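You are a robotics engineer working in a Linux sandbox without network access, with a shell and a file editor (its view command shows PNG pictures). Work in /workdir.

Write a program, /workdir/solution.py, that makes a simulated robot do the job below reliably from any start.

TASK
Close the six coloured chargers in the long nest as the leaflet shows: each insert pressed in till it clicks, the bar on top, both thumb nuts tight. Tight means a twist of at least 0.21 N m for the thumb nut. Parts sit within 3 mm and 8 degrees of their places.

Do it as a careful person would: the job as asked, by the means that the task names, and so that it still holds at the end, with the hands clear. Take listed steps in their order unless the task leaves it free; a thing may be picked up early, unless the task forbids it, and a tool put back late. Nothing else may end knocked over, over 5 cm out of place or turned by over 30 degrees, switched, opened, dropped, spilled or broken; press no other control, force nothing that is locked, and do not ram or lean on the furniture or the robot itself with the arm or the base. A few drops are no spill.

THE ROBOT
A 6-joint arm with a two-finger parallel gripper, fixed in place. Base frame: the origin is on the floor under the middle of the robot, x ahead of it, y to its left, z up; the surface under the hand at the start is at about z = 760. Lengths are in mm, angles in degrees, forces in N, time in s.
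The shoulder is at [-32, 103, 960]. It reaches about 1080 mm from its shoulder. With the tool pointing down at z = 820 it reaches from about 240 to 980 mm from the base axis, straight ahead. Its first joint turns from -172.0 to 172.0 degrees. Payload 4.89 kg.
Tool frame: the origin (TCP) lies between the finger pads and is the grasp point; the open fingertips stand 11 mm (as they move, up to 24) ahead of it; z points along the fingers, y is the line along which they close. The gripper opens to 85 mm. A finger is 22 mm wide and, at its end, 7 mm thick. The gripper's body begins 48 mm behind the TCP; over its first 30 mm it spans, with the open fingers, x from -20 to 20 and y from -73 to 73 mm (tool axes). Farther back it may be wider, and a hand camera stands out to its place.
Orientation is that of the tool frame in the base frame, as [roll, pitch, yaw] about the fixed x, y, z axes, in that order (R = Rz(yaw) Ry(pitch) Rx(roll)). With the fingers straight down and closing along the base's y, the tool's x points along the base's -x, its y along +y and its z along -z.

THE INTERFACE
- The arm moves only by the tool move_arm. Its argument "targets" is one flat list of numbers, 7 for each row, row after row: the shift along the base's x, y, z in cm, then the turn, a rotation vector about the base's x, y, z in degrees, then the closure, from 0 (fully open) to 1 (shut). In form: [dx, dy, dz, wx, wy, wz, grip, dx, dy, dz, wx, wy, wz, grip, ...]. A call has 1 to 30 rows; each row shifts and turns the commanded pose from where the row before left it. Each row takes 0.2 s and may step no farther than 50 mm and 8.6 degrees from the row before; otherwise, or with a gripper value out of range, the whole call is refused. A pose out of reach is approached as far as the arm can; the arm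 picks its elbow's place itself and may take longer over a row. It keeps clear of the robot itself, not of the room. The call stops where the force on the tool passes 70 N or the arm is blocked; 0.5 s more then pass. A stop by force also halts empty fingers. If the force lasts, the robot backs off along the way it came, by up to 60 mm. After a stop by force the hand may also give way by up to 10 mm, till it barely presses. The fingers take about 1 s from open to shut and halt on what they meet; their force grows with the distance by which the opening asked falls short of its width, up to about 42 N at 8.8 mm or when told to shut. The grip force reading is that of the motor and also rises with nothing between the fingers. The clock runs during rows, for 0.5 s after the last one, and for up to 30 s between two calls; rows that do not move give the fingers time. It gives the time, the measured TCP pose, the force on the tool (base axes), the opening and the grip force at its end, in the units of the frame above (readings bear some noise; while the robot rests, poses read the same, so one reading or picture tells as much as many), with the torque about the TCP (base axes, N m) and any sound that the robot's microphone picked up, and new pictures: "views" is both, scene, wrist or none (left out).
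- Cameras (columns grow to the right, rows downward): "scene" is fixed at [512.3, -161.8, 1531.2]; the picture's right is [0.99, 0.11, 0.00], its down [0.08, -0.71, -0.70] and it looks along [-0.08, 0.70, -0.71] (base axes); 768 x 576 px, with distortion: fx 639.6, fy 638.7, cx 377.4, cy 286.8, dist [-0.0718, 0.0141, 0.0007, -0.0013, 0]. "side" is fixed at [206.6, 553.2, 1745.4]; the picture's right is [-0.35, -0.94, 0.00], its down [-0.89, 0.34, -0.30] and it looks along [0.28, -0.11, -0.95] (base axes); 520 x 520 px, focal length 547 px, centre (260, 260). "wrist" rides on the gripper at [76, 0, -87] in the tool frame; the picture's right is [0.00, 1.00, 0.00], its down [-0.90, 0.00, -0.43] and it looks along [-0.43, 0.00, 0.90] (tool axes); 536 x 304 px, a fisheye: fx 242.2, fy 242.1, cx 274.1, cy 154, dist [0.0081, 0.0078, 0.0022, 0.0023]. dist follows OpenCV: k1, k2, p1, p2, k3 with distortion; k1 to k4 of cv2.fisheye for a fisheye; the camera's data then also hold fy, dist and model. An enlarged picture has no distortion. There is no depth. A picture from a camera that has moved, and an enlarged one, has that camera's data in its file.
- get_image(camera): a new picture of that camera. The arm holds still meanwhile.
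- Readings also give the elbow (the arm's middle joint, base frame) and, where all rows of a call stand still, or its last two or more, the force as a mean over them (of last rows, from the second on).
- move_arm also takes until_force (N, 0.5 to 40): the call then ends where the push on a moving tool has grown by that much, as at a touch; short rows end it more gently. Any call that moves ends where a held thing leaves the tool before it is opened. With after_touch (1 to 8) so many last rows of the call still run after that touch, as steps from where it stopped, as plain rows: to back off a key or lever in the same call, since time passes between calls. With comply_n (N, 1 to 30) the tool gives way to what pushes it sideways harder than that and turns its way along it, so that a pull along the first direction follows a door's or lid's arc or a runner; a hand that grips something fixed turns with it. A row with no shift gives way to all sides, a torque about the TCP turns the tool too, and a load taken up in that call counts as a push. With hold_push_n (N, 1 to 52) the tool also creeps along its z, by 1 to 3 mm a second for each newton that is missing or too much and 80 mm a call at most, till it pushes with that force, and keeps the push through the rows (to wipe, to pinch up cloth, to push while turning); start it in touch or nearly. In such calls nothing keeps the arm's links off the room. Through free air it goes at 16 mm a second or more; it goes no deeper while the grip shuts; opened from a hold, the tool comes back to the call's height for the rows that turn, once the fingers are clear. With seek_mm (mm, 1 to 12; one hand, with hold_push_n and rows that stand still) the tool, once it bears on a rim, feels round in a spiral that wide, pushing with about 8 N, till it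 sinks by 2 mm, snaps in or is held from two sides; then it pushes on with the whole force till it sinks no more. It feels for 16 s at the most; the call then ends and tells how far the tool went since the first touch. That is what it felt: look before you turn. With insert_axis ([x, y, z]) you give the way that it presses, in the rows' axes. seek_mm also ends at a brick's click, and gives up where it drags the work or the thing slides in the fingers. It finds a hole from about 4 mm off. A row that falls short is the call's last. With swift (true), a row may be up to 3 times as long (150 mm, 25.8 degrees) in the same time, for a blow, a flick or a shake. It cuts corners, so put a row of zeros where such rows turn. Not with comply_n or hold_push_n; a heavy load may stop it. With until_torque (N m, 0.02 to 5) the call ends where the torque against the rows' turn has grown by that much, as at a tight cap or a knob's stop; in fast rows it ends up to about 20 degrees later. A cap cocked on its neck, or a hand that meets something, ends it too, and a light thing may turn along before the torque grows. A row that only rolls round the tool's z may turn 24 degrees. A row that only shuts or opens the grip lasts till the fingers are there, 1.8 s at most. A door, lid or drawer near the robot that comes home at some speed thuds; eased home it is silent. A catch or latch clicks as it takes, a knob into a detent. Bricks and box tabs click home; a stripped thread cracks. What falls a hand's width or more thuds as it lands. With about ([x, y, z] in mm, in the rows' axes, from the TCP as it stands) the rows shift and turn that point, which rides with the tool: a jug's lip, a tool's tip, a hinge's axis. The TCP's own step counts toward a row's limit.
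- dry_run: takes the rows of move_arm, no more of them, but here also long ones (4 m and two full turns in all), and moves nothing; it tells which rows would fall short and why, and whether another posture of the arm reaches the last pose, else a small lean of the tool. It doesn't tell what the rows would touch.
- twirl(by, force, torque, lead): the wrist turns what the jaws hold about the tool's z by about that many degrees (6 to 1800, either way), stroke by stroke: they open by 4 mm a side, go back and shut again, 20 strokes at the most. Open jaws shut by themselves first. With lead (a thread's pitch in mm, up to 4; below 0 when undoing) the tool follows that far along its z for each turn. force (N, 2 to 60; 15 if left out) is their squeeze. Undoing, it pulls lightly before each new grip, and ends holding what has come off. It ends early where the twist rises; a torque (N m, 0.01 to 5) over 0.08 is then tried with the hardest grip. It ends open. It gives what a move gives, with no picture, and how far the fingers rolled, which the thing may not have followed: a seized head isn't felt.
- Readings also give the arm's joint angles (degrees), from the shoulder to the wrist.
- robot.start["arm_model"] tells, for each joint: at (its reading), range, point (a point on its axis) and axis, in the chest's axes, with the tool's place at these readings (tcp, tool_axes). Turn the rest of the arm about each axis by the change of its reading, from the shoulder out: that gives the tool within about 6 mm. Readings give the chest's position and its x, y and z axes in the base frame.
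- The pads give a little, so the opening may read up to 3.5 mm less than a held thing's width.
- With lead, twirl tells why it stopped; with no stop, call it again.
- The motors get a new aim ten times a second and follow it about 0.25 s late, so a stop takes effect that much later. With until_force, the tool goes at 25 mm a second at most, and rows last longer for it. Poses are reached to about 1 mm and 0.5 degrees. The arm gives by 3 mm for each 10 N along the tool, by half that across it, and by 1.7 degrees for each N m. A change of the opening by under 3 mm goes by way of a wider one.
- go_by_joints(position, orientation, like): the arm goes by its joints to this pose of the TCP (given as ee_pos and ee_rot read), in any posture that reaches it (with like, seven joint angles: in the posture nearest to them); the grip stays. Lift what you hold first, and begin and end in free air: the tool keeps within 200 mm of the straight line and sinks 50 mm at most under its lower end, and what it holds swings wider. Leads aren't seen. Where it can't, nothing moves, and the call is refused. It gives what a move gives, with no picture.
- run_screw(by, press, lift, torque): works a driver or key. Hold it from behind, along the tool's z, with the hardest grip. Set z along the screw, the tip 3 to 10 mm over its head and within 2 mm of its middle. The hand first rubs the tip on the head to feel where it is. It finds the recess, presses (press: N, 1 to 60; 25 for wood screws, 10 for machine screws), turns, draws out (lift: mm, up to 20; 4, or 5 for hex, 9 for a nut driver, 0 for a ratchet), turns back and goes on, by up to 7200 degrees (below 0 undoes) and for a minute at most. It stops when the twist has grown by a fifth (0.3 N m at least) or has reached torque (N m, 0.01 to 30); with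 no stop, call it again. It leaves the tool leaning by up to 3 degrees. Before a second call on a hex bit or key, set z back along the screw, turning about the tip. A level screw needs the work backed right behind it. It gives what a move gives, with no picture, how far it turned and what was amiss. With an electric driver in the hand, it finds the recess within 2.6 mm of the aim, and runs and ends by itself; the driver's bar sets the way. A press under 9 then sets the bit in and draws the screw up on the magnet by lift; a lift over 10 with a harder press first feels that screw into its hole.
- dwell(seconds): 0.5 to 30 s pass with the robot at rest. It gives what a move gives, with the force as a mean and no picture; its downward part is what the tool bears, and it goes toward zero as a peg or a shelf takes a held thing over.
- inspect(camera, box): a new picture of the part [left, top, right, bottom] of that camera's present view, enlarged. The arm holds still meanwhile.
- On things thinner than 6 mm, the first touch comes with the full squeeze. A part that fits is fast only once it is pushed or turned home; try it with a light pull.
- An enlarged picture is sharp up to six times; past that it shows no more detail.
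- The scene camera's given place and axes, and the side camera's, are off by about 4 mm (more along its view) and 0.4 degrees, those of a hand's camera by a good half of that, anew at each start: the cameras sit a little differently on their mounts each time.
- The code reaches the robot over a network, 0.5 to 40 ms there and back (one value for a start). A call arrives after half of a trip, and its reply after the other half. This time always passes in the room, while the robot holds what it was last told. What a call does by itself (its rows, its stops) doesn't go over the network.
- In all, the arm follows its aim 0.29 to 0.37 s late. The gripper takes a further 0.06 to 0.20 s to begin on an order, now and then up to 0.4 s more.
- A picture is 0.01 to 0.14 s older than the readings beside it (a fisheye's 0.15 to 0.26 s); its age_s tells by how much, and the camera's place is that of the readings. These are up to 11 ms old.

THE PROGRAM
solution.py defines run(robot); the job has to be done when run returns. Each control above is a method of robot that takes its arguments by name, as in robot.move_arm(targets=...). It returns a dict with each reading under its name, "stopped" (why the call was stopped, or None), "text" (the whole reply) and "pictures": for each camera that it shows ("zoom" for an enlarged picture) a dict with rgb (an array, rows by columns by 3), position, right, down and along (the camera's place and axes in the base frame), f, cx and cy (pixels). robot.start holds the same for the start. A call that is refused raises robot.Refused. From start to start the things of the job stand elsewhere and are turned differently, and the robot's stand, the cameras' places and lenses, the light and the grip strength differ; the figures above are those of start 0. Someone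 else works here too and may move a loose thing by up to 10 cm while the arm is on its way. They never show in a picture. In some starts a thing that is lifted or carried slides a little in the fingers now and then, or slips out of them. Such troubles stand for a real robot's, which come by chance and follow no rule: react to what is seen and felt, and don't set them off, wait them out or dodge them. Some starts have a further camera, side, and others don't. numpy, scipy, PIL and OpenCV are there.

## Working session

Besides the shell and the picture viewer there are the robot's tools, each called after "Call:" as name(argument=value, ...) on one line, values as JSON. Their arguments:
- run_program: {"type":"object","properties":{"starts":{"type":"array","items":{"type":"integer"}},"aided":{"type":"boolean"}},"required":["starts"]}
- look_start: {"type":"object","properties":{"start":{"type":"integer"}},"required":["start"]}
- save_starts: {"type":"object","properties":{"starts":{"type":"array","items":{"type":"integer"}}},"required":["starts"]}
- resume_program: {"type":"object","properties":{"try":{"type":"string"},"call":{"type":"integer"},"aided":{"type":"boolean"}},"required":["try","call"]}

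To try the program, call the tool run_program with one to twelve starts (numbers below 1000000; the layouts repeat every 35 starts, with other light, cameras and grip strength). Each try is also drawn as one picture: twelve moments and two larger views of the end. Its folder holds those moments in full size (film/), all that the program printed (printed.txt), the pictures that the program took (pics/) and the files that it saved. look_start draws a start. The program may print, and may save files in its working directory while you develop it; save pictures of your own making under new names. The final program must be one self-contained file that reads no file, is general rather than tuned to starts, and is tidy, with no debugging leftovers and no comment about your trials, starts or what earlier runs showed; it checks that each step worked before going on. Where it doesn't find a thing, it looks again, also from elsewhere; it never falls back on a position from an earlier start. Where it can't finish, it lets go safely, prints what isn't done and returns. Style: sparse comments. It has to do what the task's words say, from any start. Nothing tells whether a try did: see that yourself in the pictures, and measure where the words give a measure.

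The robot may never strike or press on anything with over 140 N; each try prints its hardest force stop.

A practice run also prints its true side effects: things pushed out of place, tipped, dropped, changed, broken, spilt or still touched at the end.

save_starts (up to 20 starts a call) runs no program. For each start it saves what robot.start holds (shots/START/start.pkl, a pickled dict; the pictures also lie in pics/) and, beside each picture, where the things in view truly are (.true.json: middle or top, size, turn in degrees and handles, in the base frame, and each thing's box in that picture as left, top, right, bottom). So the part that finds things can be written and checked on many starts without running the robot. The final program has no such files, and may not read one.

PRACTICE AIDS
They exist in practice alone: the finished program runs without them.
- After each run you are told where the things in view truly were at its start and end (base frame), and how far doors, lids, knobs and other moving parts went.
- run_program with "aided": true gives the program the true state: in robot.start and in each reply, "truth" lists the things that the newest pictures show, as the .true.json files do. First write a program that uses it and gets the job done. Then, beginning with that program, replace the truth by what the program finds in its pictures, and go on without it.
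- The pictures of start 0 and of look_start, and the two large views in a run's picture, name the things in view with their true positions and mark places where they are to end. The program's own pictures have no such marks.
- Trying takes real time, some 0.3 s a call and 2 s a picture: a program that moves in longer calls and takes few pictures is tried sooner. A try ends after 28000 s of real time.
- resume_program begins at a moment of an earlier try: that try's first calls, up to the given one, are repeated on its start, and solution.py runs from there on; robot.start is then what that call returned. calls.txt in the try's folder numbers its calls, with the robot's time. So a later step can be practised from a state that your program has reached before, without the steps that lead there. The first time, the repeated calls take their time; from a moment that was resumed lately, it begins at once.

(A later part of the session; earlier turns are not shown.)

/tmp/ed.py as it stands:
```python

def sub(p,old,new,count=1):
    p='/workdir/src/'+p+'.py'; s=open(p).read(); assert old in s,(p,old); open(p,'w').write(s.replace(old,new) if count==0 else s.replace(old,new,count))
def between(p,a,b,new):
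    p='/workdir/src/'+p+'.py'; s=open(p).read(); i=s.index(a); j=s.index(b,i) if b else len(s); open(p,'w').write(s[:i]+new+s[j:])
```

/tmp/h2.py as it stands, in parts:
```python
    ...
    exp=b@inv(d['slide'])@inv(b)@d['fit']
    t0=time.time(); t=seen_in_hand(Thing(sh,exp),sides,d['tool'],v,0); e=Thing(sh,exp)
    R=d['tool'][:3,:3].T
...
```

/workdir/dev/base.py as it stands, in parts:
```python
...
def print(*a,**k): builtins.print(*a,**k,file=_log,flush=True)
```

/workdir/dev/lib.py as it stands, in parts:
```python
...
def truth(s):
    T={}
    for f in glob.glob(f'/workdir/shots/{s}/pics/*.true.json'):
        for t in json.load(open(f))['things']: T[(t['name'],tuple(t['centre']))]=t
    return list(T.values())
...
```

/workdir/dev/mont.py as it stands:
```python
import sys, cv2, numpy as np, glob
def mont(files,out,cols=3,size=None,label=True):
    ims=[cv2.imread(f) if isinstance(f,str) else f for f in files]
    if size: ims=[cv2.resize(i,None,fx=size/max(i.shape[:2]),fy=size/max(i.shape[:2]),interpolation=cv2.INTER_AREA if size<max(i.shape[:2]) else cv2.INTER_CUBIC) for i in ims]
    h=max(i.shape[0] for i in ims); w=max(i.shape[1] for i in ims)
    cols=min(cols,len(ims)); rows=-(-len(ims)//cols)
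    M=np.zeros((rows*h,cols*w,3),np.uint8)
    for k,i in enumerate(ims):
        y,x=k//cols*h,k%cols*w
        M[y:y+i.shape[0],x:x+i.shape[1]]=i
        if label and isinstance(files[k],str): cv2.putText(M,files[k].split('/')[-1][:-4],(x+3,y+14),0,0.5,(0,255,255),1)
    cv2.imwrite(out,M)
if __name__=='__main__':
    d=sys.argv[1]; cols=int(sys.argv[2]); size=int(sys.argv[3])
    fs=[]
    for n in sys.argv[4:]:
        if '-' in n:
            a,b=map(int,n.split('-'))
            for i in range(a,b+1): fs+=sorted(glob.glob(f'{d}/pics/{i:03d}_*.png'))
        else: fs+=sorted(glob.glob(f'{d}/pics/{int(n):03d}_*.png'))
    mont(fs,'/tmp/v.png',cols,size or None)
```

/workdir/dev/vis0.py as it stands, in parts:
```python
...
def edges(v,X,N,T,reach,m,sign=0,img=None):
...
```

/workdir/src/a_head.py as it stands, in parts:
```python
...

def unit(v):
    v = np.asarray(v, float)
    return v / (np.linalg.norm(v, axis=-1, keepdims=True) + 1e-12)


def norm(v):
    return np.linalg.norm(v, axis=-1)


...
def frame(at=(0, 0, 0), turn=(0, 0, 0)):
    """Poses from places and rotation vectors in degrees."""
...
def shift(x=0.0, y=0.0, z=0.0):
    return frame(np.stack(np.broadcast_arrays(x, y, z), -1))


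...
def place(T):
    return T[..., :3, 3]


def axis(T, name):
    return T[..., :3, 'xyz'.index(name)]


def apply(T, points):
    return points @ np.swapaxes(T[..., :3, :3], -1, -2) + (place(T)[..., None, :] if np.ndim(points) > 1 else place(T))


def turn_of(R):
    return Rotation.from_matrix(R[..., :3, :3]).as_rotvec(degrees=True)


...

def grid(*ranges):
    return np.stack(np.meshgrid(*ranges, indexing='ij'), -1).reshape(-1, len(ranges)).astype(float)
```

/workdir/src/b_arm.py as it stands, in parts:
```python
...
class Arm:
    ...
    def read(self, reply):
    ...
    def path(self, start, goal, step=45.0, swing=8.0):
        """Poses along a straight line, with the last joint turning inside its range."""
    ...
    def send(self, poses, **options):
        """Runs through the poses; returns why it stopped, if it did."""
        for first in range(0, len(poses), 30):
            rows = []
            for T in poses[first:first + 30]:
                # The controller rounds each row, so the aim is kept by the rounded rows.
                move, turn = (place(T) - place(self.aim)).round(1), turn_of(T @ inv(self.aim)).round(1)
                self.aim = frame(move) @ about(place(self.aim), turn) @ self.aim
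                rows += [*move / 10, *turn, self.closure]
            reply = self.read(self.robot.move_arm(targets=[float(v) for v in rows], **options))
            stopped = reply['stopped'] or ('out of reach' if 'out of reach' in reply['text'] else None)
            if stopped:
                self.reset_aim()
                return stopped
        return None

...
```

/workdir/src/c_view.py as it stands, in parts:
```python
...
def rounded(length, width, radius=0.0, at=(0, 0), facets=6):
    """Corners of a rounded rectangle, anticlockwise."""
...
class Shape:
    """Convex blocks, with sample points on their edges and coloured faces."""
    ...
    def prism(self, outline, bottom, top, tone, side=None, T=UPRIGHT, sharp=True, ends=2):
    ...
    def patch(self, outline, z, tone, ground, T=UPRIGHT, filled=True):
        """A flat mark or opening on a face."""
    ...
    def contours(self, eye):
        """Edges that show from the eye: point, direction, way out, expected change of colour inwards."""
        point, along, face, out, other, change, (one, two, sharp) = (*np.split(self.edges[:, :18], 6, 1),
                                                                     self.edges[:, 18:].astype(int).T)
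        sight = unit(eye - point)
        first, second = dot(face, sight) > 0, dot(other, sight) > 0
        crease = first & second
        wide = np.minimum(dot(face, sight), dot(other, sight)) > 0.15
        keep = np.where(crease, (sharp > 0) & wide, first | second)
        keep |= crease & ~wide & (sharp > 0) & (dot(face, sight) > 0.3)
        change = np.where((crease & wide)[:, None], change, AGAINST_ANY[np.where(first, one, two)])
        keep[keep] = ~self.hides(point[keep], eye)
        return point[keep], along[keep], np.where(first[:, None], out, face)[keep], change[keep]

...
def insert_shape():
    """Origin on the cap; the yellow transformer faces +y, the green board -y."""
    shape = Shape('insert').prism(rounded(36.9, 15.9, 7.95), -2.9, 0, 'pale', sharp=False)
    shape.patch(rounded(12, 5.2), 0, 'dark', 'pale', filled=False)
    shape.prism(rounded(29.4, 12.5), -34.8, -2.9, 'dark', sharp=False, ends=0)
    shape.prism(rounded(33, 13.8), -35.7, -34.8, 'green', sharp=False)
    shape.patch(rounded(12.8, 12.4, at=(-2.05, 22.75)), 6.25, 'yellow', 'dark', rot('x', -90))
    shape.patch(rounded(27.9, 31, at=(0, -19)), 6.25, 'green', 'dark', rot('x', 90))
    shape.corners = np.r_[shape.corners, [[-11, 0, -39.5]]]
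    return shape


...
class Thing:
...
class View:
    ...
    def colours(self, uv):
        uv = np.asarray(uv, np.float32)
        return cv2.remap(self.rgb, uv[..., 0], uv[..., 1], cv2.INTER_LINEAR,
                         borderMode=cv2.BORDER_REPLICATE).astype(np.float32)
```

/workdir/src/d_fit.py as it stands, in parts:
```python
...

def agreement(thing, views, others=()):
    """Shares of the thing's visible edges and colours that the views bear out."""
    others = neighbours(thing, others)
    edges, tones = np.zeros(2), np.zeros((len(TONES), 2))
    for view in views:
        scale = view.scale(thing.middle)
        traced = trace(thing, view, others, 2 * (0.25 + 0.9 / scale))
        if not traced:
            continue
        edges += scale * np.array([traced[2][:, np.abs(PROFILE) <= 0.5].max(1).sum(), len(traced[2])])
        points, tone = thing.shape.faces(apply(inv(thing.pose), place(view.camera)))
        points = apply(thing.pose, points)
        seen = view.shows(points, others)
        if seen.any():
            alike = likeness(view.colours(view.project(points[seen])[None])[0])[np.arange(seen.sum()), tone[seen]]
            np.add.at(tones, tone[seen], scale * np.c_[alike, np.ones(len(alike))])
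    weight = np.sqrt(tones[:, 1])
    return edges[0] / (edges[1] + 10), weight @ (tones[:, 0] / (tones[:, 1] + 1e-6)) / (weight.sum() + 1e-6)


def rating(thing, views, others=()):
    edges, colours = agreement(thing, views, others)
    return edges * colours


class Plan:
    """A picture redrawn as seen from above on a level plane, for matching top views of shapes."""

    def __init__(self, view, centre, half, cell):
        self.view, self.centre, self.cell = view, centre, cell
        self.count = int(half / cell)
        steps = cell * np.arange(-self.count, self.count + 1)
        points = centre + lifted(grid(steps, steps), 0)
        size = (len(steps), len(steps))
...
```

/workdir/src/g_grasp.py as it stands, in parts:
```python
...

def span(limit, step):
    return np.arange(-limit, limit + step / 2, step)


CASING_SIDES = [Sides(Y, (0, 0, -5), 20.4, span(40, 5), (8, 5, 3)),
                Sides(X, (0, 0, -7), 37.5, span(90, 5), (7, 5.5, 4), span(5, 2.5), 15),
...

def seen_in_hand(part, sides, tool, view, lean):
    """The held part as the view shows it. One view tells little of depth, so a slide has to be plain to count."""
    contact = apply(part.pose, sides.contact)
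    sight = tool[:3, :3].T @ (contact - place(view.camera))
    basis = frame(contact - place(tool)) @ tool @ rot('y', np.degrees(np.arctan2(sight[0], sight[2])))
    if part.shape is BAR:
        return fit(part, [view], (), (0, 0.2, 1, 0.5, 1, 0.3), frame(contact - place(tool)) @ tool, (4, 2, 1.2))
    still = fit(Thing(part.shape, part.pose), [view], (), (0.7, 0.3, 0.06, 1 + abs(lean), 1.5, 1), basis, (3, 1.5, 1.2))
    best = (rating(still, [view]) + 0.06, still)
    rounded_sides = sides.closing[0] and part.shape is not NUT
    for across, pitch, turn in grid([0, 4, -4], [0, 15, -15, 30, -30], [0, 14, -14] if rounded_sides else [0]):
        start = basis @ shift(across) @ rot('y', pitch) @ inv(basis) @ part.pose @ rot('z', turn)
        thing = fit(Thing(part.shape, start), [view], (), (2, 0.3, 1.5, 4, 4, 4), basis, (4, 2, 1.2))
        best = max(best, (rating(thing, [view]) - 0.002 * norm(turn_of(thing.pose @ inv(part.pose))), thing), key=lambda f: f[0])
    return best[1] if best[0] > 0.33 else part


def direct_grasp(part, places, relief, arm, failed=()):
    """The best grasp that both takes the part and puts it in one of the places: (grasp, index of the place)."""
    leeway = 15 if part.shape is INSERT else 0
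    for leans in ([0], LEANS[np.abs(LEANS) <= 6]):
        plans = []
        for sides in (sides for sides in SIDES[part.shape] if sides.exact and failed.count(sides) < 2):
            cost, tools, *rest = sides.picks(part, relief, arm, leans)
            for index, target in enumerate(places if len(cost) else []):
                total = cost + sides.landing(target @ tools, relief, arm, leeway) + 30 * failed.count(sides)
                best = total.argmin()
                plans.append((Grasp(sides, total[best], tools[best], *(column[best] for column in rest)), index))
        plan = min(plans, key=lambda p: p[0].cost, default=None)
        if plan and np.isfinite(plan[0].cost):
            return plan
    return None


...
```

```bash
cd /workdir; cat > /tmp/e.py <<'E'
exec(open('/tmp/ed.py').read())
between('c_view',"    shape = Shape('insert')","    shape.corners = np.r_[shape.corners, [[-11","""    shape = Shape('insert').prism(rounded(36.9, 15.4, 7.7), -3.3, 0, 'pale', sharp=False)
    shape.patch(rounded(12, 4.8), 0, 'dark', 'pale', filled=False)
    shape.prism(rounded(29.4, 12.5), -35.3, -3.3, 'dark', sharp=False, ends=0)
    shape.prism(rounded(33, 13.3), -36.6, -35.3, 'green', sharp=False)
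    shape.patch(rounded(12.8, 12.4, at=(-2.05, 22.75)), 6.25, 'yellow', 'dark', rot('x', -90))
    shape.patch(rounded(27, 31, at=(0, -19)), 6.25, 'green', 'dark', rot('x', 90))
""")
between('g_grasp',"    rounded_sides =","def direct_grasp","""    turns = [0, 14, -14] if sides.closing[0] and part.shape is not NUT else [0]
    for across, depth, pitch, turn in grid([0, 3, -3], [0, 3.5, -3.5], [0, 15, -15, 30, -30], turns):
        if depth and pitch:
            continue
        start = basis @ shift(across, 0, depth) @ rot('y', pitch) @ inv(basis) @ part.pose @ rot('z', turn)
        thing = fit(Thing(part.shape, start), [view], (), (1.5, 0.3, 1, 3, 4, 3), basis, (3, 1.5, 1.2))
        slide = inv(basis) @ thing.pose @ inv(part.pose) @ basis
        merit = rating(thing, [view]) - 0.005 * norm(place(slide)) - 0.002 * norm(turn_of(slide))
        best = max(best, (merit, thing), key=lambda found: found[0])
    return best[1] if best[0] > 0.33 else part


""")
sub('g_grasp',"rating(still, [view]) + 0.06","rating(still, [view]) + 0.04")
E
python3 /tmp/e.py; python3 /tmp/h3.py 'insert' | cut -c1-100;  python3 /tmp/h2.py 'casing|insert|nut' | awk '{print}' | sed -e 's/yaw.*tilt//' | cut -c1-130 | awk '{ s=$0; gsub(/[][]/," ",s); split(s,a,"new"); split(a[2],b," "); if (b[1]^2+b[2]^2+b[3]^2>1.2) print }'
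```

```text
0:030 insert 16.3 [-30 -28 -24 -22 -14  -6  -3   0  -3 -13 -14 -12 -14] 1 0.57
0:034 insert 16.4 [-31 -28 -25 -20 -14 -10  -1   0  -3  -7 -11 -10 -11] 1 0.62
0:038 insert 16.6 [-33 -34 -27 -23 -14 -13  -7   0  -2  -5  -7 -10 -12] 1 0.58
0:042 insert 16.2 [-25 -25 -25 -23 -13 -12  -2   0  -1  -5  -5  -3  -7] 1 0.58
0:048 insert 37.2 [-26 -23 -18 -12  -7  -5  -1   0  -1  -4 -16 -19 -20] 1 0.76
0:054 insert 36.9 [-26 -25 -19 -16  -5  -1   0   0  -3 -11 -19 -20 -22] 0 0.78
1:035 insert 16.3 [-24 -22 -21 -13  -3  -1   0  -1  -4  -2  -2  -5  -8] 0 0.51
1:039 insert 16.5 [-29 -24 -24 -22  -7  -2  -1   0  -2  -5  -5  -9 -16] 1 0.54
1:043 insert 16.4 [-26 -25 -24 -21  -6  -1   0   0  -2  -5  -4  -8 -10] 1 0.52
1:047 insert 16.4 [-23 -24 -13  -9  -5  -1  -1   0  -6  -2  -3  -8  -9] 1 0.49
1:051 insert 16.4 [-24 -22 -20 -12  -2   0   0  -1  -6  -4  -7 -14 -16] -1 0.53
1:059 insert 37.5 [-14 -12  -9  -8  -7   0  -5  -6  -8  -9 -11 -13 -13] -1 0.58
3:030 insert 37.1 [-33 -25 -22 -20 -13  -2  -1   0  -1  -6 -14 -20 -21] 1 0.77
3:034 insert 36.4 [-10 -11 -11 -11  -9  -7  -5  -2  -1  -3  -3   0  -1] 5 0.45
3:048 insert 37.2 [-34 -30 -28 -22 -16 -10  -4   0  -3  -5  -9 -14 -16] 1 0.71
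3:053 insert 37.2 [-30 -23 -21 -17 -10  -6  -3  -1   0  -4 -12 -15 -19] 2 0.79
3:058 insert 37.4 [-22 -20 -19 -15  -8  -7  -1  -2   0  -8 -12 -13 -11] 2 0.52
3:063 insert 37.1 [-31 -26 -21 -19 -16  -4  -1   0  -6 -12 -17 -14 -18] 1 0.67
3:075 insert 37.2 [-29 -23 -17 -11  -6  -1   0   0  -2 -10 -16 -20 -23] 1 0.73
5:036 insert 16.4 [-26 -26 -25 -19 -13  -1   0   0  -4  -4  -5  -8 -13] 1 0.57
5:040 insert 16.4 [-14 -25 -20 -13 -11 -10  -3  -1  -1  -1   0  -2  -2] 4 0.56
5:052 insert 16.7 [-28 -26 -24 -22 -15 -15  -3   0  -3 -11 -15 -14 -12] 1 0.49
5:058 insert 37.6 [-6 -5 -7  0 -2 -5 -5 -4 -5 -6 -7 -7 -8] -3 0.66
5:067 insert 37.1 [-12   0  -1  -2  -6  -8  -8  -8  -9 -11 -15 -14 -16] -5 0.71
5:076 insert 37.3 [-27 -24 -24 -15 -12  -3  -3  -1   0  -3 -11 -15 -17] 2 0.78
0:030 insert 16.3 exp [ 0.24 -0.8  -0.96] new [ 0.31 -0.71 -0.86] turn [-0.4 -0.2  0.1] r 0.56 0.56  0 1 0.5s
0:034 insert 16.4 exp [ 0.    0.38 -1.34] new [ 0.18  0.43 -1.25] turn [-0.1  0.2  0.1] r 0.59 0.60  0 0 0.5s
0:038 insert 16.6 exp [ 0.29  0.25 -0.44] new [-2.37  0.27  1.86] turn [-0.4 -1.6  0.5] r 0.40 0.55  2 1 0.5s
1:023 red casi 20.3 exp [-1.29 -0.41 -0.09] new [-1.13  0.13 -0.05] turn [-0.5  0.3  0.1] r 0.47 0.59  0 1 0.5s
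1:051 insert 16.4 exp [-0.33  0.05 -2.78] new [ 1.24  0.21 -1.56] turn [-0.1  0.2  0.1] r 0.32 0.52  0 0 0.5s
1:059 insert 37.5 exp [1.21 0.35 0.3 ] new [-2.26  0.89  2.43] turn [ 3.2  1.2 -4.1] r 0.24 0.66  1 2 1.4s
3:006 red casi 20.1 exp [-0.16  0.43  0.7 ] new [-0.1   0.87  0.8 ] turn [-0.4 -0.2  0.2] r 0.56 0.65  0 1 0.5s
5:058 insert 37.6 exp [ 1.07 -0.66  0.59] new [ 2.9  -0.53  2.98] turn [-0.2 14.6 -0.5] r 0.25 0.76  14 2 1.4s
5:067 insert 37.1 exp [-0.08 -0.03 -0.35] new [ 2.11  0.01 -3.21] turn [-0.2  0.1  0.6] r 0.70 0.74  0 1 1.3s
```

```bash
cd /workdir; python3 /tmp/h2.py '0:038|1:059|5:058|5:067' >/dev/null; cp /tmp/m.jpg /tmp/m1.jpg;  python3 /tmp/h3.py '0:038|1:059|5:058|5:067' >/dev/null; python3 - <<'E'
import cv2,numpy as np
a=cv2.imread('/tmp/m1.jpg'); b=cv2.imread('/tmp/m.jpg'); t=[cv2.resize(b[y:y+536,x:x+536],(400,400)) for y in (0,536) for x in (0,536,1072)][:4]
cv2.imwrite('/tmp/m.jpg',np.vstack([a[:400],np.hstack(t)]))
E
```

```text
(no output)
```

View /tmp/m.jpg

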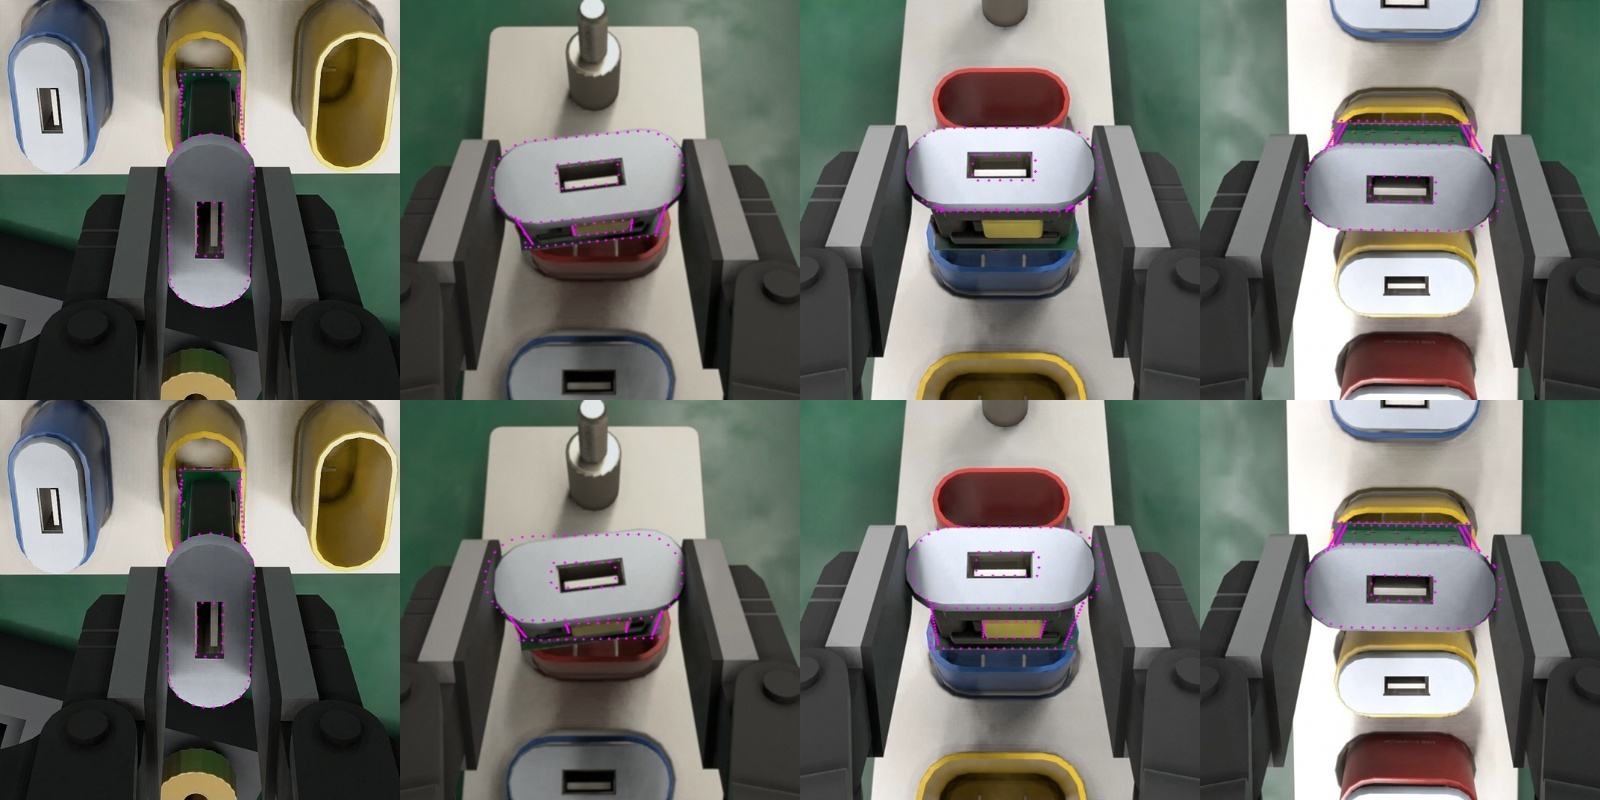

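```bash
cd /workdir; cat > /tmp/e.py <<'E'
exec(open('/tmp/ed.py').read())
sub('d_fit','''def agreement(thing, views, others=()):
    """Shares of the thing's visible edges and colours that the views bear out."""''','''def rating(thing, views, others=(), doubt=10):
    """The share of the thing's visible edges that the views bear out, times that of its colours."""''')
between('d_fit',"    return edges[0] / (edges[1] + 10)","class Plan","""    return edges[0] / (edges[1] + doubt) * (weight @ (tones[:, 0] / (tones[:, 1] + 1e-6))) / (weight.sum() + 1e-6)


""")
between('g_grasp','def seen_in_hand(',"def direct_grasp",'''def seen_in_hand(part, sides, tool, view):
    """The held part as the view shows it. One view tells little of depth, so a slide has to be plain to count."""
    contact = apply(part.pose, sides.contact)
    basis = frame(contact - place(tool)) @ tool
    if part.shape is BAR:
        return fit(part, [view], (), (0, 0.2, 1, 0.5, 1, 0.3), basis, (4, 2, 1.2))
    sight = apply(inv(basis), place(view.camera))
    basis = basis @ rot('y', np.degrees(np.arctan2(sight[0], sight[2])))

    def tried(pose):
        thing = fit(Thing(part.shape, pose), [view], (), (1.2, 0.7, 0.01, 2.5, 3, 2.5), basis, (3, 1.5, 1.2))
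        slide = inv(basis) @ thing.pose @ inv(part.pose) @ basis
        size = norm(place(slide) * [1, 0, 1]) ** 2 + norm(turn_of(slide)) ** 2 / 8
        return rating(thing, [view], doubt=400) - 0.008 * min(size / 1.3, size / 24 + 4.7), thing

    turns = [0, 14, -14] if sides.closing[0] and part.shape is not NUT else [0]
    found = [tried(basis @ shift(across) @ rot('y', pitch) @ inv(basis) @ part.pose @ rot('z', turn))
             for across, pitch, turn in grid(span(5, 2.5), span(30, 15), turns)]
    for _, thing in sorted(found, key=first)[-3:]:
        found += [tried(frame(depth * axis(basis, 'z')) @ thing.pose) for depth in span(6, 1)]
    thing = max(found, key=first)[1]
    return thing if rating(thing, [view]) > 0.3 else part


''')
sub('a_head',"def unit(v):","def first(items):\n    return items[0]\n\n\ndef unit(v):")
sub('a_head',"def grid(*ranges):","def span(limit, step):\n    return np.arange(-limit, limit + step / 2, step)\n\n\ndef grid(*ranges):")
sub('g_grasp',"def span(limit, step):\n    return np.arange(-limit, limit + step / 2, step)\n\n\n","")
sub('b_arm',"for first in range(0, len(poses), 30):","for start in range(0, len(poses), 30):")
sub('b_arm',"poses[first:first + 30]","poses[start:start + 30]")
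sub('c_view',"first, second = dot(face","front, beyond = dot(face")
sub('c_view',"first & second","front & beyond"); sub('c_view',"first | second","front | beyond"); sub('c_view',"np.where(first, one","np.where(front, one"); sub('c_view',"np.where(first[:, None]","np.where(front[:, None]")
for f in ('d_fit','e_find','h_cell','i_job'):
    p=f'/workdir/src/{f}.py'; s=open(p).read(); open(p,'w').write(s.replace('key=lambda found: found[0]','key=first').replace('key=lambda f: f[0]','key=first'))
E
python3 /tmp/e.py; sed -i "s/,v,0); e=/,v); e=/" /tmp/h2.py; cat > /tmp/f.sh <<'E'
python3 /tmp/h2.py 'casing|insert|nut' | sed -e 's/yaw.*tilt//' | cut -c1-130 | awk '{ s=$0; gsub(/[][]/," ",s); split(s,a,"new"); split(a[2],b," "); e=b[1]^2+b[2]^2+b[3]^2; t+=e; if (e>1.4) print } END {print sqrt(t/NR)}'
E
sh /tmp/f.sh; python3 /tmp/h2.py '1:006|1:051|3:034|1:059'
```

```text
0:026 red casi 20.1 exp [-0.05  0.1  -0.  ] new [-0.71 -0.64  0.77] turn [ 1.6 -0.1  0.2] r 0.54 0.62  2 1 1.5s
1:011 blue cas 20.3 exp [-0.2  -0.    0.53] new [-0.55  0.23  1.71] turn [-0.1 -0.2  0.1] r 0.43 0.58  0 0 1.5s
1:051 insert 16.4 exp [-0.33  0.05 -2.78] new [ 0.88  0.33 -0.8 ] turn [-0.1  0.4 -0.5] r 0.32 0.53  0 0 1.3s
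1:059 insert 37.5 exp [1.21 0.35 0.3 ] new [-2.58  0.39  2.65] turn [ 8.   0.6 -4.4] r 0.24 0.71  2 2 2.3s
3:006 red casi 20.1 exp [-0.16  0.43  0.7 ] new [-0.14  0.97  0.82] turn [-0.5 -0.3 -0. ] r 0.56 0.67  0 1 1.5s
3:048 insert 37.2 exp [-0.61  0.21  1.11] new [-0.66  0.66  1.44] turn [ 0.1  2.2 -0.3] r 0.60 0.78  2 1 2.7s
5:024 red casi 36.7 exp [0.19 0.23 0.17] new [ 1.09 -0.37 -0.31] turn [ 0.1  0.1 -0.1] r 0.52 0.78  0 0 2.8s
5:058 insert 37.6 exp [ 1.07 -0.66  0.59] new [ 0.31 -0.88 -1.09] turn [-0.5  0.  -1.2] r 0.25 0.75  1 2 3.3s
5:067 insert 37.1 exp [-0.08 -0.03 -0.35] new [ 1.61 -0.4  -2.74] turn [-0.1 -0.6  0.9] r 0.70 0.76  1 1 3.3s
1.09049
1:006 yellow c 20.2 exp [-0.31  0.1   4.99] new [0.5  0.41 0.55] turn [-0.2  0.2 -0. ] r 0.47 0.74 yaw -131 -131 tilt 0 0 1.8s
1:051 insert 16.4 exp [-0.33  0.05 -2.78] new [ 0.88  0.33 -0.8 ] turn [-0.1  0.4 -0.5] r 0.32 0.53 yaw -131 -132 tilt 0 0 1.5s
1:059 insert 37.5 exp [1.21 0.35 0.3 ] new [-2.58  0.39  2.65] turn [ 8.   0.6 -4.4] r 0.24 0.71 yaw -123 -124 tilt 2 2 3.2s
3:034 insert 36.4 exp [0.19 0.39 0.83] new [ 0.59  0.39 -0.17] turn [ 0.2  0.3 13.6] r 0.38 0.70 yaw -147 -147 tilt 1 1 3.0s
```

```bash
cd /workdir; cp src/c_view.py /tmp/c_view.bak; for v in "36.9, 15.7, 7.85), -3.0" "37.0, 15.9, 7.95), -2.9" "36.7, 15.7, 7.85), -3.2"; do cp /tmp/c_view.bak src/c_view.py; sed -i "s/36.9, 15.4, 7.7), -3.3/$v/" src/c_view.py; echo $v; sed -e "s/casing|insert|nut/insert/" /tmp/f.sh | sh; done; cp /tmp/c_view.bak src/c_view.py
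```

```text
36.9, 15.7, 7.85), -3.0
0:034 insert 16.4 exp [ 0.    0.38 -1.34] new [ 0.17  0.44 -1.22] turn [-0.1  0.1  0.2] r 0.58 0.60  0 0 1.4s
1:051 insert 16.4 exp [-0.33  0.05 -2.78] new [ 1.28  0.35 -1.64] turn [-0.2  0.  -0.7] r 0.32 0.51  0 0 1.7s
1:059 insert 37.5 exp [1.21 0.35 0.3 ] new [-3.71  0.97  4.43] turn [ 2.8  0.9 -4.4] r 0.24 0.69  2 2 2.7s
3:034 insert 36.4 exp [0.19 0.39 0.83] new [-0.77  0.19  2.39] turn [ 0.6  0.9 13.7] r 0.37 0.71  1 1 2.9s
3:048 insert 37.2 exp [-0.61  0.21  1.11] new [-0.71  0.7   1.65] turn [ 0.2  1.6 -0.3] r 0.62 0.79  2 1 2.7s
5:067 insert 37.1 exp [-0.08 -0.03 -0.35] new [ 0.58 -0.29 -1.04] turn [-0.1 -0.3  0.8] r 0.72 0.75  1 1 2.4s
5:076 insert 37.3 exp [-1.9  -0.   -0.88] new [-1.64  0.04  1.51] turn [-0.3  0.9  0.7] r 0.46 0.81  1 1 3.1s
1.64202
37.0, 15.9, 7.95), -2.9
1:051 insert 16.4 exp [-0.33  0.05 -2.78] new [ 0.92  0.32 -0.69] turn [-0.   0.1 -0.4] r 0.31 0.54  0 0 1.4s
1:059 insert 37.5 exp [1.21 0.35 0.3 ] new [-2.6   0.67  2.71] turn [ 8.   0.7 -5.9] r 0.25 0.68  1 2 3.0s
3:034 insert 36.4 exp [0.19 0.39 0.83] new [-0.78  0.19  2.36] turn [ 0.6  1.  13.7] r 0.39 0.70  1 1 3.8s
3:048 insert 37.2 exp [-0.61  0.21  1.11] new [-0.29  0.64  0.98] turn [ 0.2  1.2 -0.1] r 0.63 0.78  1 1 3.0s
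1.20161
36.7, 15.7, 7.85), -3.2
0:034 insert 16.4 exp [ 0.    0.38 -1.34] new [ 0.16  0.43 -1.22] turn [0.  0.1 0.4] r 0.60 0.59  0 0 1.4s
1:051 insert 16.4 exp [-0.33  0.05 -2.78] new [ 1.24  0.29 -1.51] turn [-0.3 -0.4 -0.6] r 0.32 0.53  1 0 1.3s
1:059 insert 37.5 exp [1.21 0.35 0.3 ] new [-2.62  0.18  2.66] turn [ 8.7  0.7 -5.1] r 0.24 0.68  2 2 2.3s
3:034 insert 36.4 exp [0.19 0.39 0.83] new [-0.79  0.19  2.35] turn [ 0.6  1.1 13.7] r 0.38 0.73  1 1 2.7s
3:048 insert 37.2 exp [-0.61  0.21  1.11] new [-0.7   0.72  1.53] turn [ 0.3  2.1 -0.3] r 0.61 0.79  2 1 2.7s
3:053 insert 37.2 exp [0.21 0.   0.21] new [-0.57 -0.11  1.06] turn [ 0.3 -0.6  0. ] r 0.69 0.78  1 0 2.6s
5:067 insert 37.1 exp [-0.08 -0.03 -0.35] new [ 0.59 -0.33 -1.05] turn [-0.2 -0.2  0.7] r 0.73 0.76  1 1 2.3s
1.29131
```

```bash
cd /workdir; sed -i "s/36.9, 15.4, 7.7), -3.3/37, 15.9, 7.95), -2.9/; s/-35.3, -3.3, 'dark'/-35.3, -2.9, 'dark'/" src/c_view.py; sed -i 's/- 0.008 \* min/- 0.01 * min/' src/g_grasp.py; cat /tmp/b5.py; python3 - <<'E'
import pickle
L=pickle.load(open('/workdir/dev/layouts.pkl','rb')); print(type(L), list(L)[:3] if isinstance(L,dict) else len(L)); print(L[0] if not isinstance(L[0],dict) else L[0])
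E
```

```text
import sys,time; sys.path.insert(0,'dev')
from lib import *
def note(*a,**k): pass
exec(source('a_head','b_arm','c_view','d_fit','e_find','f_space','g_grasp'))
class R: pass
rb=R(); rb.start=pickle.load(open('shots/0/start.pkl','rb')); arm=Arm(rb)
D=pickle.load(open('dev/layouts.pkl','rb'))
SH={s.name:s for s in [*CASINGS.values()]}; SH.update({'power insert':INSERT,'thumb nut':NUT,'clamp bar':BAR,'closing nest':NEST})
BOX=Shape('box',30).prism(rounded(90,75),-40,0,'pale'); FOAM=Shape('box',30).prism(rounded(130,130),-22,0,'pale'); SC=Shape('box',30).prism(rounded(45,22),-40,0,'pale')
def layout(s):
    s,C,T=[v for v in D.values() if v[0]==s][0]; TR=flat(*C,788,-45); things=[]
    for t in T:
        sh=SH[t['name']]; R_=rot('z',t['yaw'])
        if t['tilt']>80: R_=R_@rot('x',t['tilt'])
        elif t['tilt']>3: R_=R_@rot('y',-8)
        mid={NEST:[0,0,4.5]}.get(sh,sh.middle); th=Thing(sh,frame(t['centre'])@R_@frame(-np.array(mid))); th.t=t; things.append(th)
    fixed=[Thing(TRAY,TR),Thing(LEAFLET,TR@shift(30,155,-28)@rot('x',60)),Thing(BOX,TR@shift(-245,-65,12)),Thing(FOAM,TR@shift(255,50,-6)),Thing(SC,TR@shift(-241,82,12))]
    nest=[t for t in things if t.shape is NEST][0]; things.remove(nest)
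    return TR,nest,fixed+[nest],things
if __name__=='__main__':
  for s in map(int,sys.argv[1:]):
    TR,nest,fixed,parts=layout(s); base=Relief(np.r_[TR[:2,3]-520,760]); N=nest.pose
    cas=[Thing(CASINGS['red'],N@shift(x,0,24)@rot('z',90)) for x in POCKETS]
    for p in parts:
        kind=p.shape.name.split()[-1]; loc=apply(inv(TR),p.middle)
        if kind=='casing': others=[q for q in parts if q is not p]+cas[::2]; places=[cas[k].pose@rot('z',f) for k in (1,5) for f in (0,180)]
        elif kind=='insert': others=[q for q in parts if q is not p and 'casing' not in q.shape.name]+cas; places=[c.pose@shift(z=3) for c in cas]
        elif kind=='bar': others=[q for q in parts if q.shape is NUT]+cas; places=[N@shift(z=40)@rot('z',f) for f in (0,180)]
        else: others=cas; places=[N@shift(142,0,62.5)@rot('z',f) for f in (0,90)]
        t0=time.time(); rel=base.plus(fixed+others); pl=direct_grasp(p,places,rel,arm); g=pl[0] if pl else any_grasp(p,rel,arm)
        if g is None or not pl or g.cost>35 or p.t['tilt']>80:
            ok=''.join('01'[direct_grasp(p,[q],rel,arm) is not None] for q in places) if pl and kind=='insert' else ''
            print(s,kind,loc.round(),'y%d t%d'%((p.t['yaw']+225)%360-180,p.t['tilt']),'DIRECT' if pl else 'park' if g else 'NONE!!!!!!!!!',g and 'fam%d cost %.0f tilt %.0f lean %.1f open %.0f'%(SIDES[p.shape].index(g.sides),g.cost,angle(axis(g.pose,'z'),-UP),g.lean,g.opening-g.sides.width),ok,'%.1fs'%(time.time()-t0))
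<class 'dict'> [(343.4, 433.6), (60.3, 476.0), (420.2, 437.5)]Traceback (most recent call last):
  File "<stdin>", line 2, in <module>
KeyError: 0
```

```bash
cd /workdir; sed -i 's/any_grasp(p,rel,arm)/any_grasp(p,rel,arm,[])/' /tmp/b5.py; cp /tmp/b5.py dev/plan.py; python3 dev/plan.py $(seq 0 19) | cut -c1-130; python3 - <<'E'
import sys; sys.path.insert(0,'/workdir/dev')
from lib import *
ims=[]
for s in (2,4,6,12,13,15,18,7):
    im=cv2.imread(f'/workdir/shots/{s}/pics/'+[f.split('/')[-1] for f in glob.glob(f'/workdir/shots/{s}/pics/*scene.png')][0]); cv2.putText(im,str(s),(5,30),0,1,(0,255,255),2); ims.append(im)
mont(ims[:4],'/tmp/m.jpg',2); mont(ims[4:],'/tmp/m1.jpg',2)
E
```

```text
0 insert [ -8. 137. -21.] y-171 t87 park fam2 cost 1 tilt 3 lean 0.0 open 12  0.2s
0 insert [ 156. -132.  -21.] y83 t87 DIRECT fam1 cost 57 tilt 57 lean 0.0 open 12 111111 0.4s
1 insert [ -10. -129.  -21.] y3 t87 park fam2 cost 1 tilt 3 lean 0.0 open 12  0.4s
2 insert [-143. -125.  -21.] y69 t87 park fam3 cost 46 tilt 40 lean 0.0 open 12  0.5s
2 insert [257. -81. -21.] y-114 t87 DIRECT fam1 cost 47 tilt 32 lean 0.0 open 12 111111 0.5s
2 insert [-126. -179.  -21.] y74 t87 park fam2 cost 9 tilt 3 lean 0.0 open 12  0.3s
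3 insert [ 115. -141.  -21.] y-163 t87 DIRECT fam1 cost 96 tilt 27 lean 0.0 open 8 100011 1.3s
4 insert [-112.  114.  -10.] y21 t26 DIRECT fam1 cost 52 tilt 26 lean 0.0 open 8 111111 0.2s
4 insert [-29. 121. -21.] y-103 t87 park fam3 cost 38 tilt 20 lean 0.0 open 12  0.1s
4 insert [-213.   56.  -21.] y112 t87 park fam3 cost 43 tilt 10 lean 0.0 open 12  0.1s
5 insert [ 24. 121. -21.] y-180 t87 park fam2 cost 1 tilt 3 lean 0.0 open 12  0.2s
5 insert [195. -98. -21.] y157 t87 park fam3 cost 28 tilt 10 lean 0.0 open 12  0.2s
6 insert [-210.  -59.  -21.] y-179 t87 NONE!!!!!!!!! None  0.8s
6 insert [-18. 124. -21.] y13 t87 park fam2 cost 1 tilt 3 lean 0.0 open 12  0.2s
6 insert [208. -96. -21.] y-131 t87 park fam2 cost 1 tilt 3 lean 0.0 open 12  0.3s
7 bar [ 7. 73.  6.] y172 t0 DIRECT fam0 cost 40 tilt 6 lean -6.0 open 12  0.1s
8 insert [-194.   21.  -21.] y-167 t87 park fam3 cost 31 tilt 3 lean 0.0 open 12  0.1s
8 insert [-106. -133.  -21.] y103 t87 park fam3 cost 21 tilt 3 lean 0.0 open 12  0.4s
8 insert [  48. -147.  -21.] y-71 t87 park fam2 cost 14 tilt 3 lean 0.0 open 12  0.3s
9 insert [-196.   52.  -21.] y-6 t87 park fam3 cost 21 tilt 3 lean 0.0 open 12  0.2s
9 insert [ 125. -119.  -21.] y-90 t87 park fam3 cost 21 tilt 3 lean 0.0 open 12  0.5s
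10 insert [-95. 137. -21.] y-144 t87 park fam2 cost 55 tilt 23 lean 0.0 open 6  0.1s
10 insert [ 55. 123. -21.] y169 t87 park fam2 cost 11 tilt 3 lean 0.0 open 12  0.2s
11 insert [ -8. 129. -21.] y169 t87 park fam2 cost 1 tilt 3 lean 0.0 open 12  0.2s
12 insert [-203.   39.  -21.] y161 t87 park fam3 cost 21 tilt 3 lean 0.0 open 12  0.2s
12 insert [  98. -142.  -15.] y-5 t87 park fam3 cost 26 tilt 3 lean 0.0 open 8  0.4s
12 insert [ 134. -163.  -21.] y-148 t87 park fam3 cost 48 tilt 3 lean 0.0 open 6  0.3s
12 insert [198. -74. -21.] y101 t87 DIRECT fam1 cost 47 tilt 32 lean 0.0 open 12 111111 0.5s
13 insert [-210.   22.  -21.] y-65 t87 park fam2 cost 6 tilt 3 lean 0.0 open 12  0.7s
13 insert [ 50. 134. -21.] y-169 t87 park fam2 cost 19 tilt 23 lean 0.0 open 8  0.2s
13 insert [-73. 129. -21.] y-2 t87 park fam2 cost 1 tilt 3 lean 0.0 open 12  0.2s
13 insert [ -1. 124. -21.] y-12 t87 park fam2 cost 6 tilt 3 lean 0.0 open 8  0.1s
14 insert [-195.   37.  -21.] y-176 t87 park fam3 cost 21 tilt 3 lean 0.0 open 12  0.2s
14 insert [-44. 121. -21.] y4 t87 park fam2 cost 1 tilt 3 lean 0.0 open 12  0.2s
15 casing [-228.    8.  -18.] y-72 t90 park fam2 cost 38 tilt 10 lean 0.0 open 12  0.1s
15 bar [ 0. 66.  4.] y0 t0 park fam0 cost 99 tilt 14 lean -13.5 open 12  0.1s
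15 insert [ -32. -148.  -21.] y177 t87 DIRECT fam1 cost 54 tilt 27 lean 0.0 open 12 100000 1.1s
15 insert [-32. 121. -21.] y-109 t87 park fam3 cost 92 tilt 30 lean 0.0 open 12  0.1s
16 insert [108. 120. -21.] y94 t87 park fam3 cost 35 tilt 20 lean 0.0 open 12  0.1s
16 insert [  82. -161.  -21.] y-78 t87 park fam2 cost 1 tilt 3 lean 0.0 open 12  0.9s
16 insert [  79. -221.  -21.] y-10 t87 DIRECT fam1 cost 47 tilt 32 lean 0.0 open 12 111111 0.4s
17 insert [  4. 132. -21.] y177 t87 park fam2 cost 24 tilt 23 lean 0.0 open 6  0.1s
18 casing [ 26. 115.   0.] y144 t0 DIRECT fam1 cost 36 tilt 35 lean 0.0 open 12  0.1s
18 bar [-0. 66.  4.] y0 t0 park fam0 cost 99 tilt 14 lean -13.5 open 12  0.1s
18 insert [-242.    3.  -21.] y145 t87 park fam2 cost 11 tilt 3 lean 0.0 open 8  0.3s
18 insert [ 201. -112.  -21.] y-54 t87 park fam3 cost 21 tilt 3 lean 0.0 open 12  0.3s
19 insert [-230.   11.  -21.] y109 t87 DIRECT fam1 cost 59 tilt 32 lean 0.0 open 8 110111 0.8s
```

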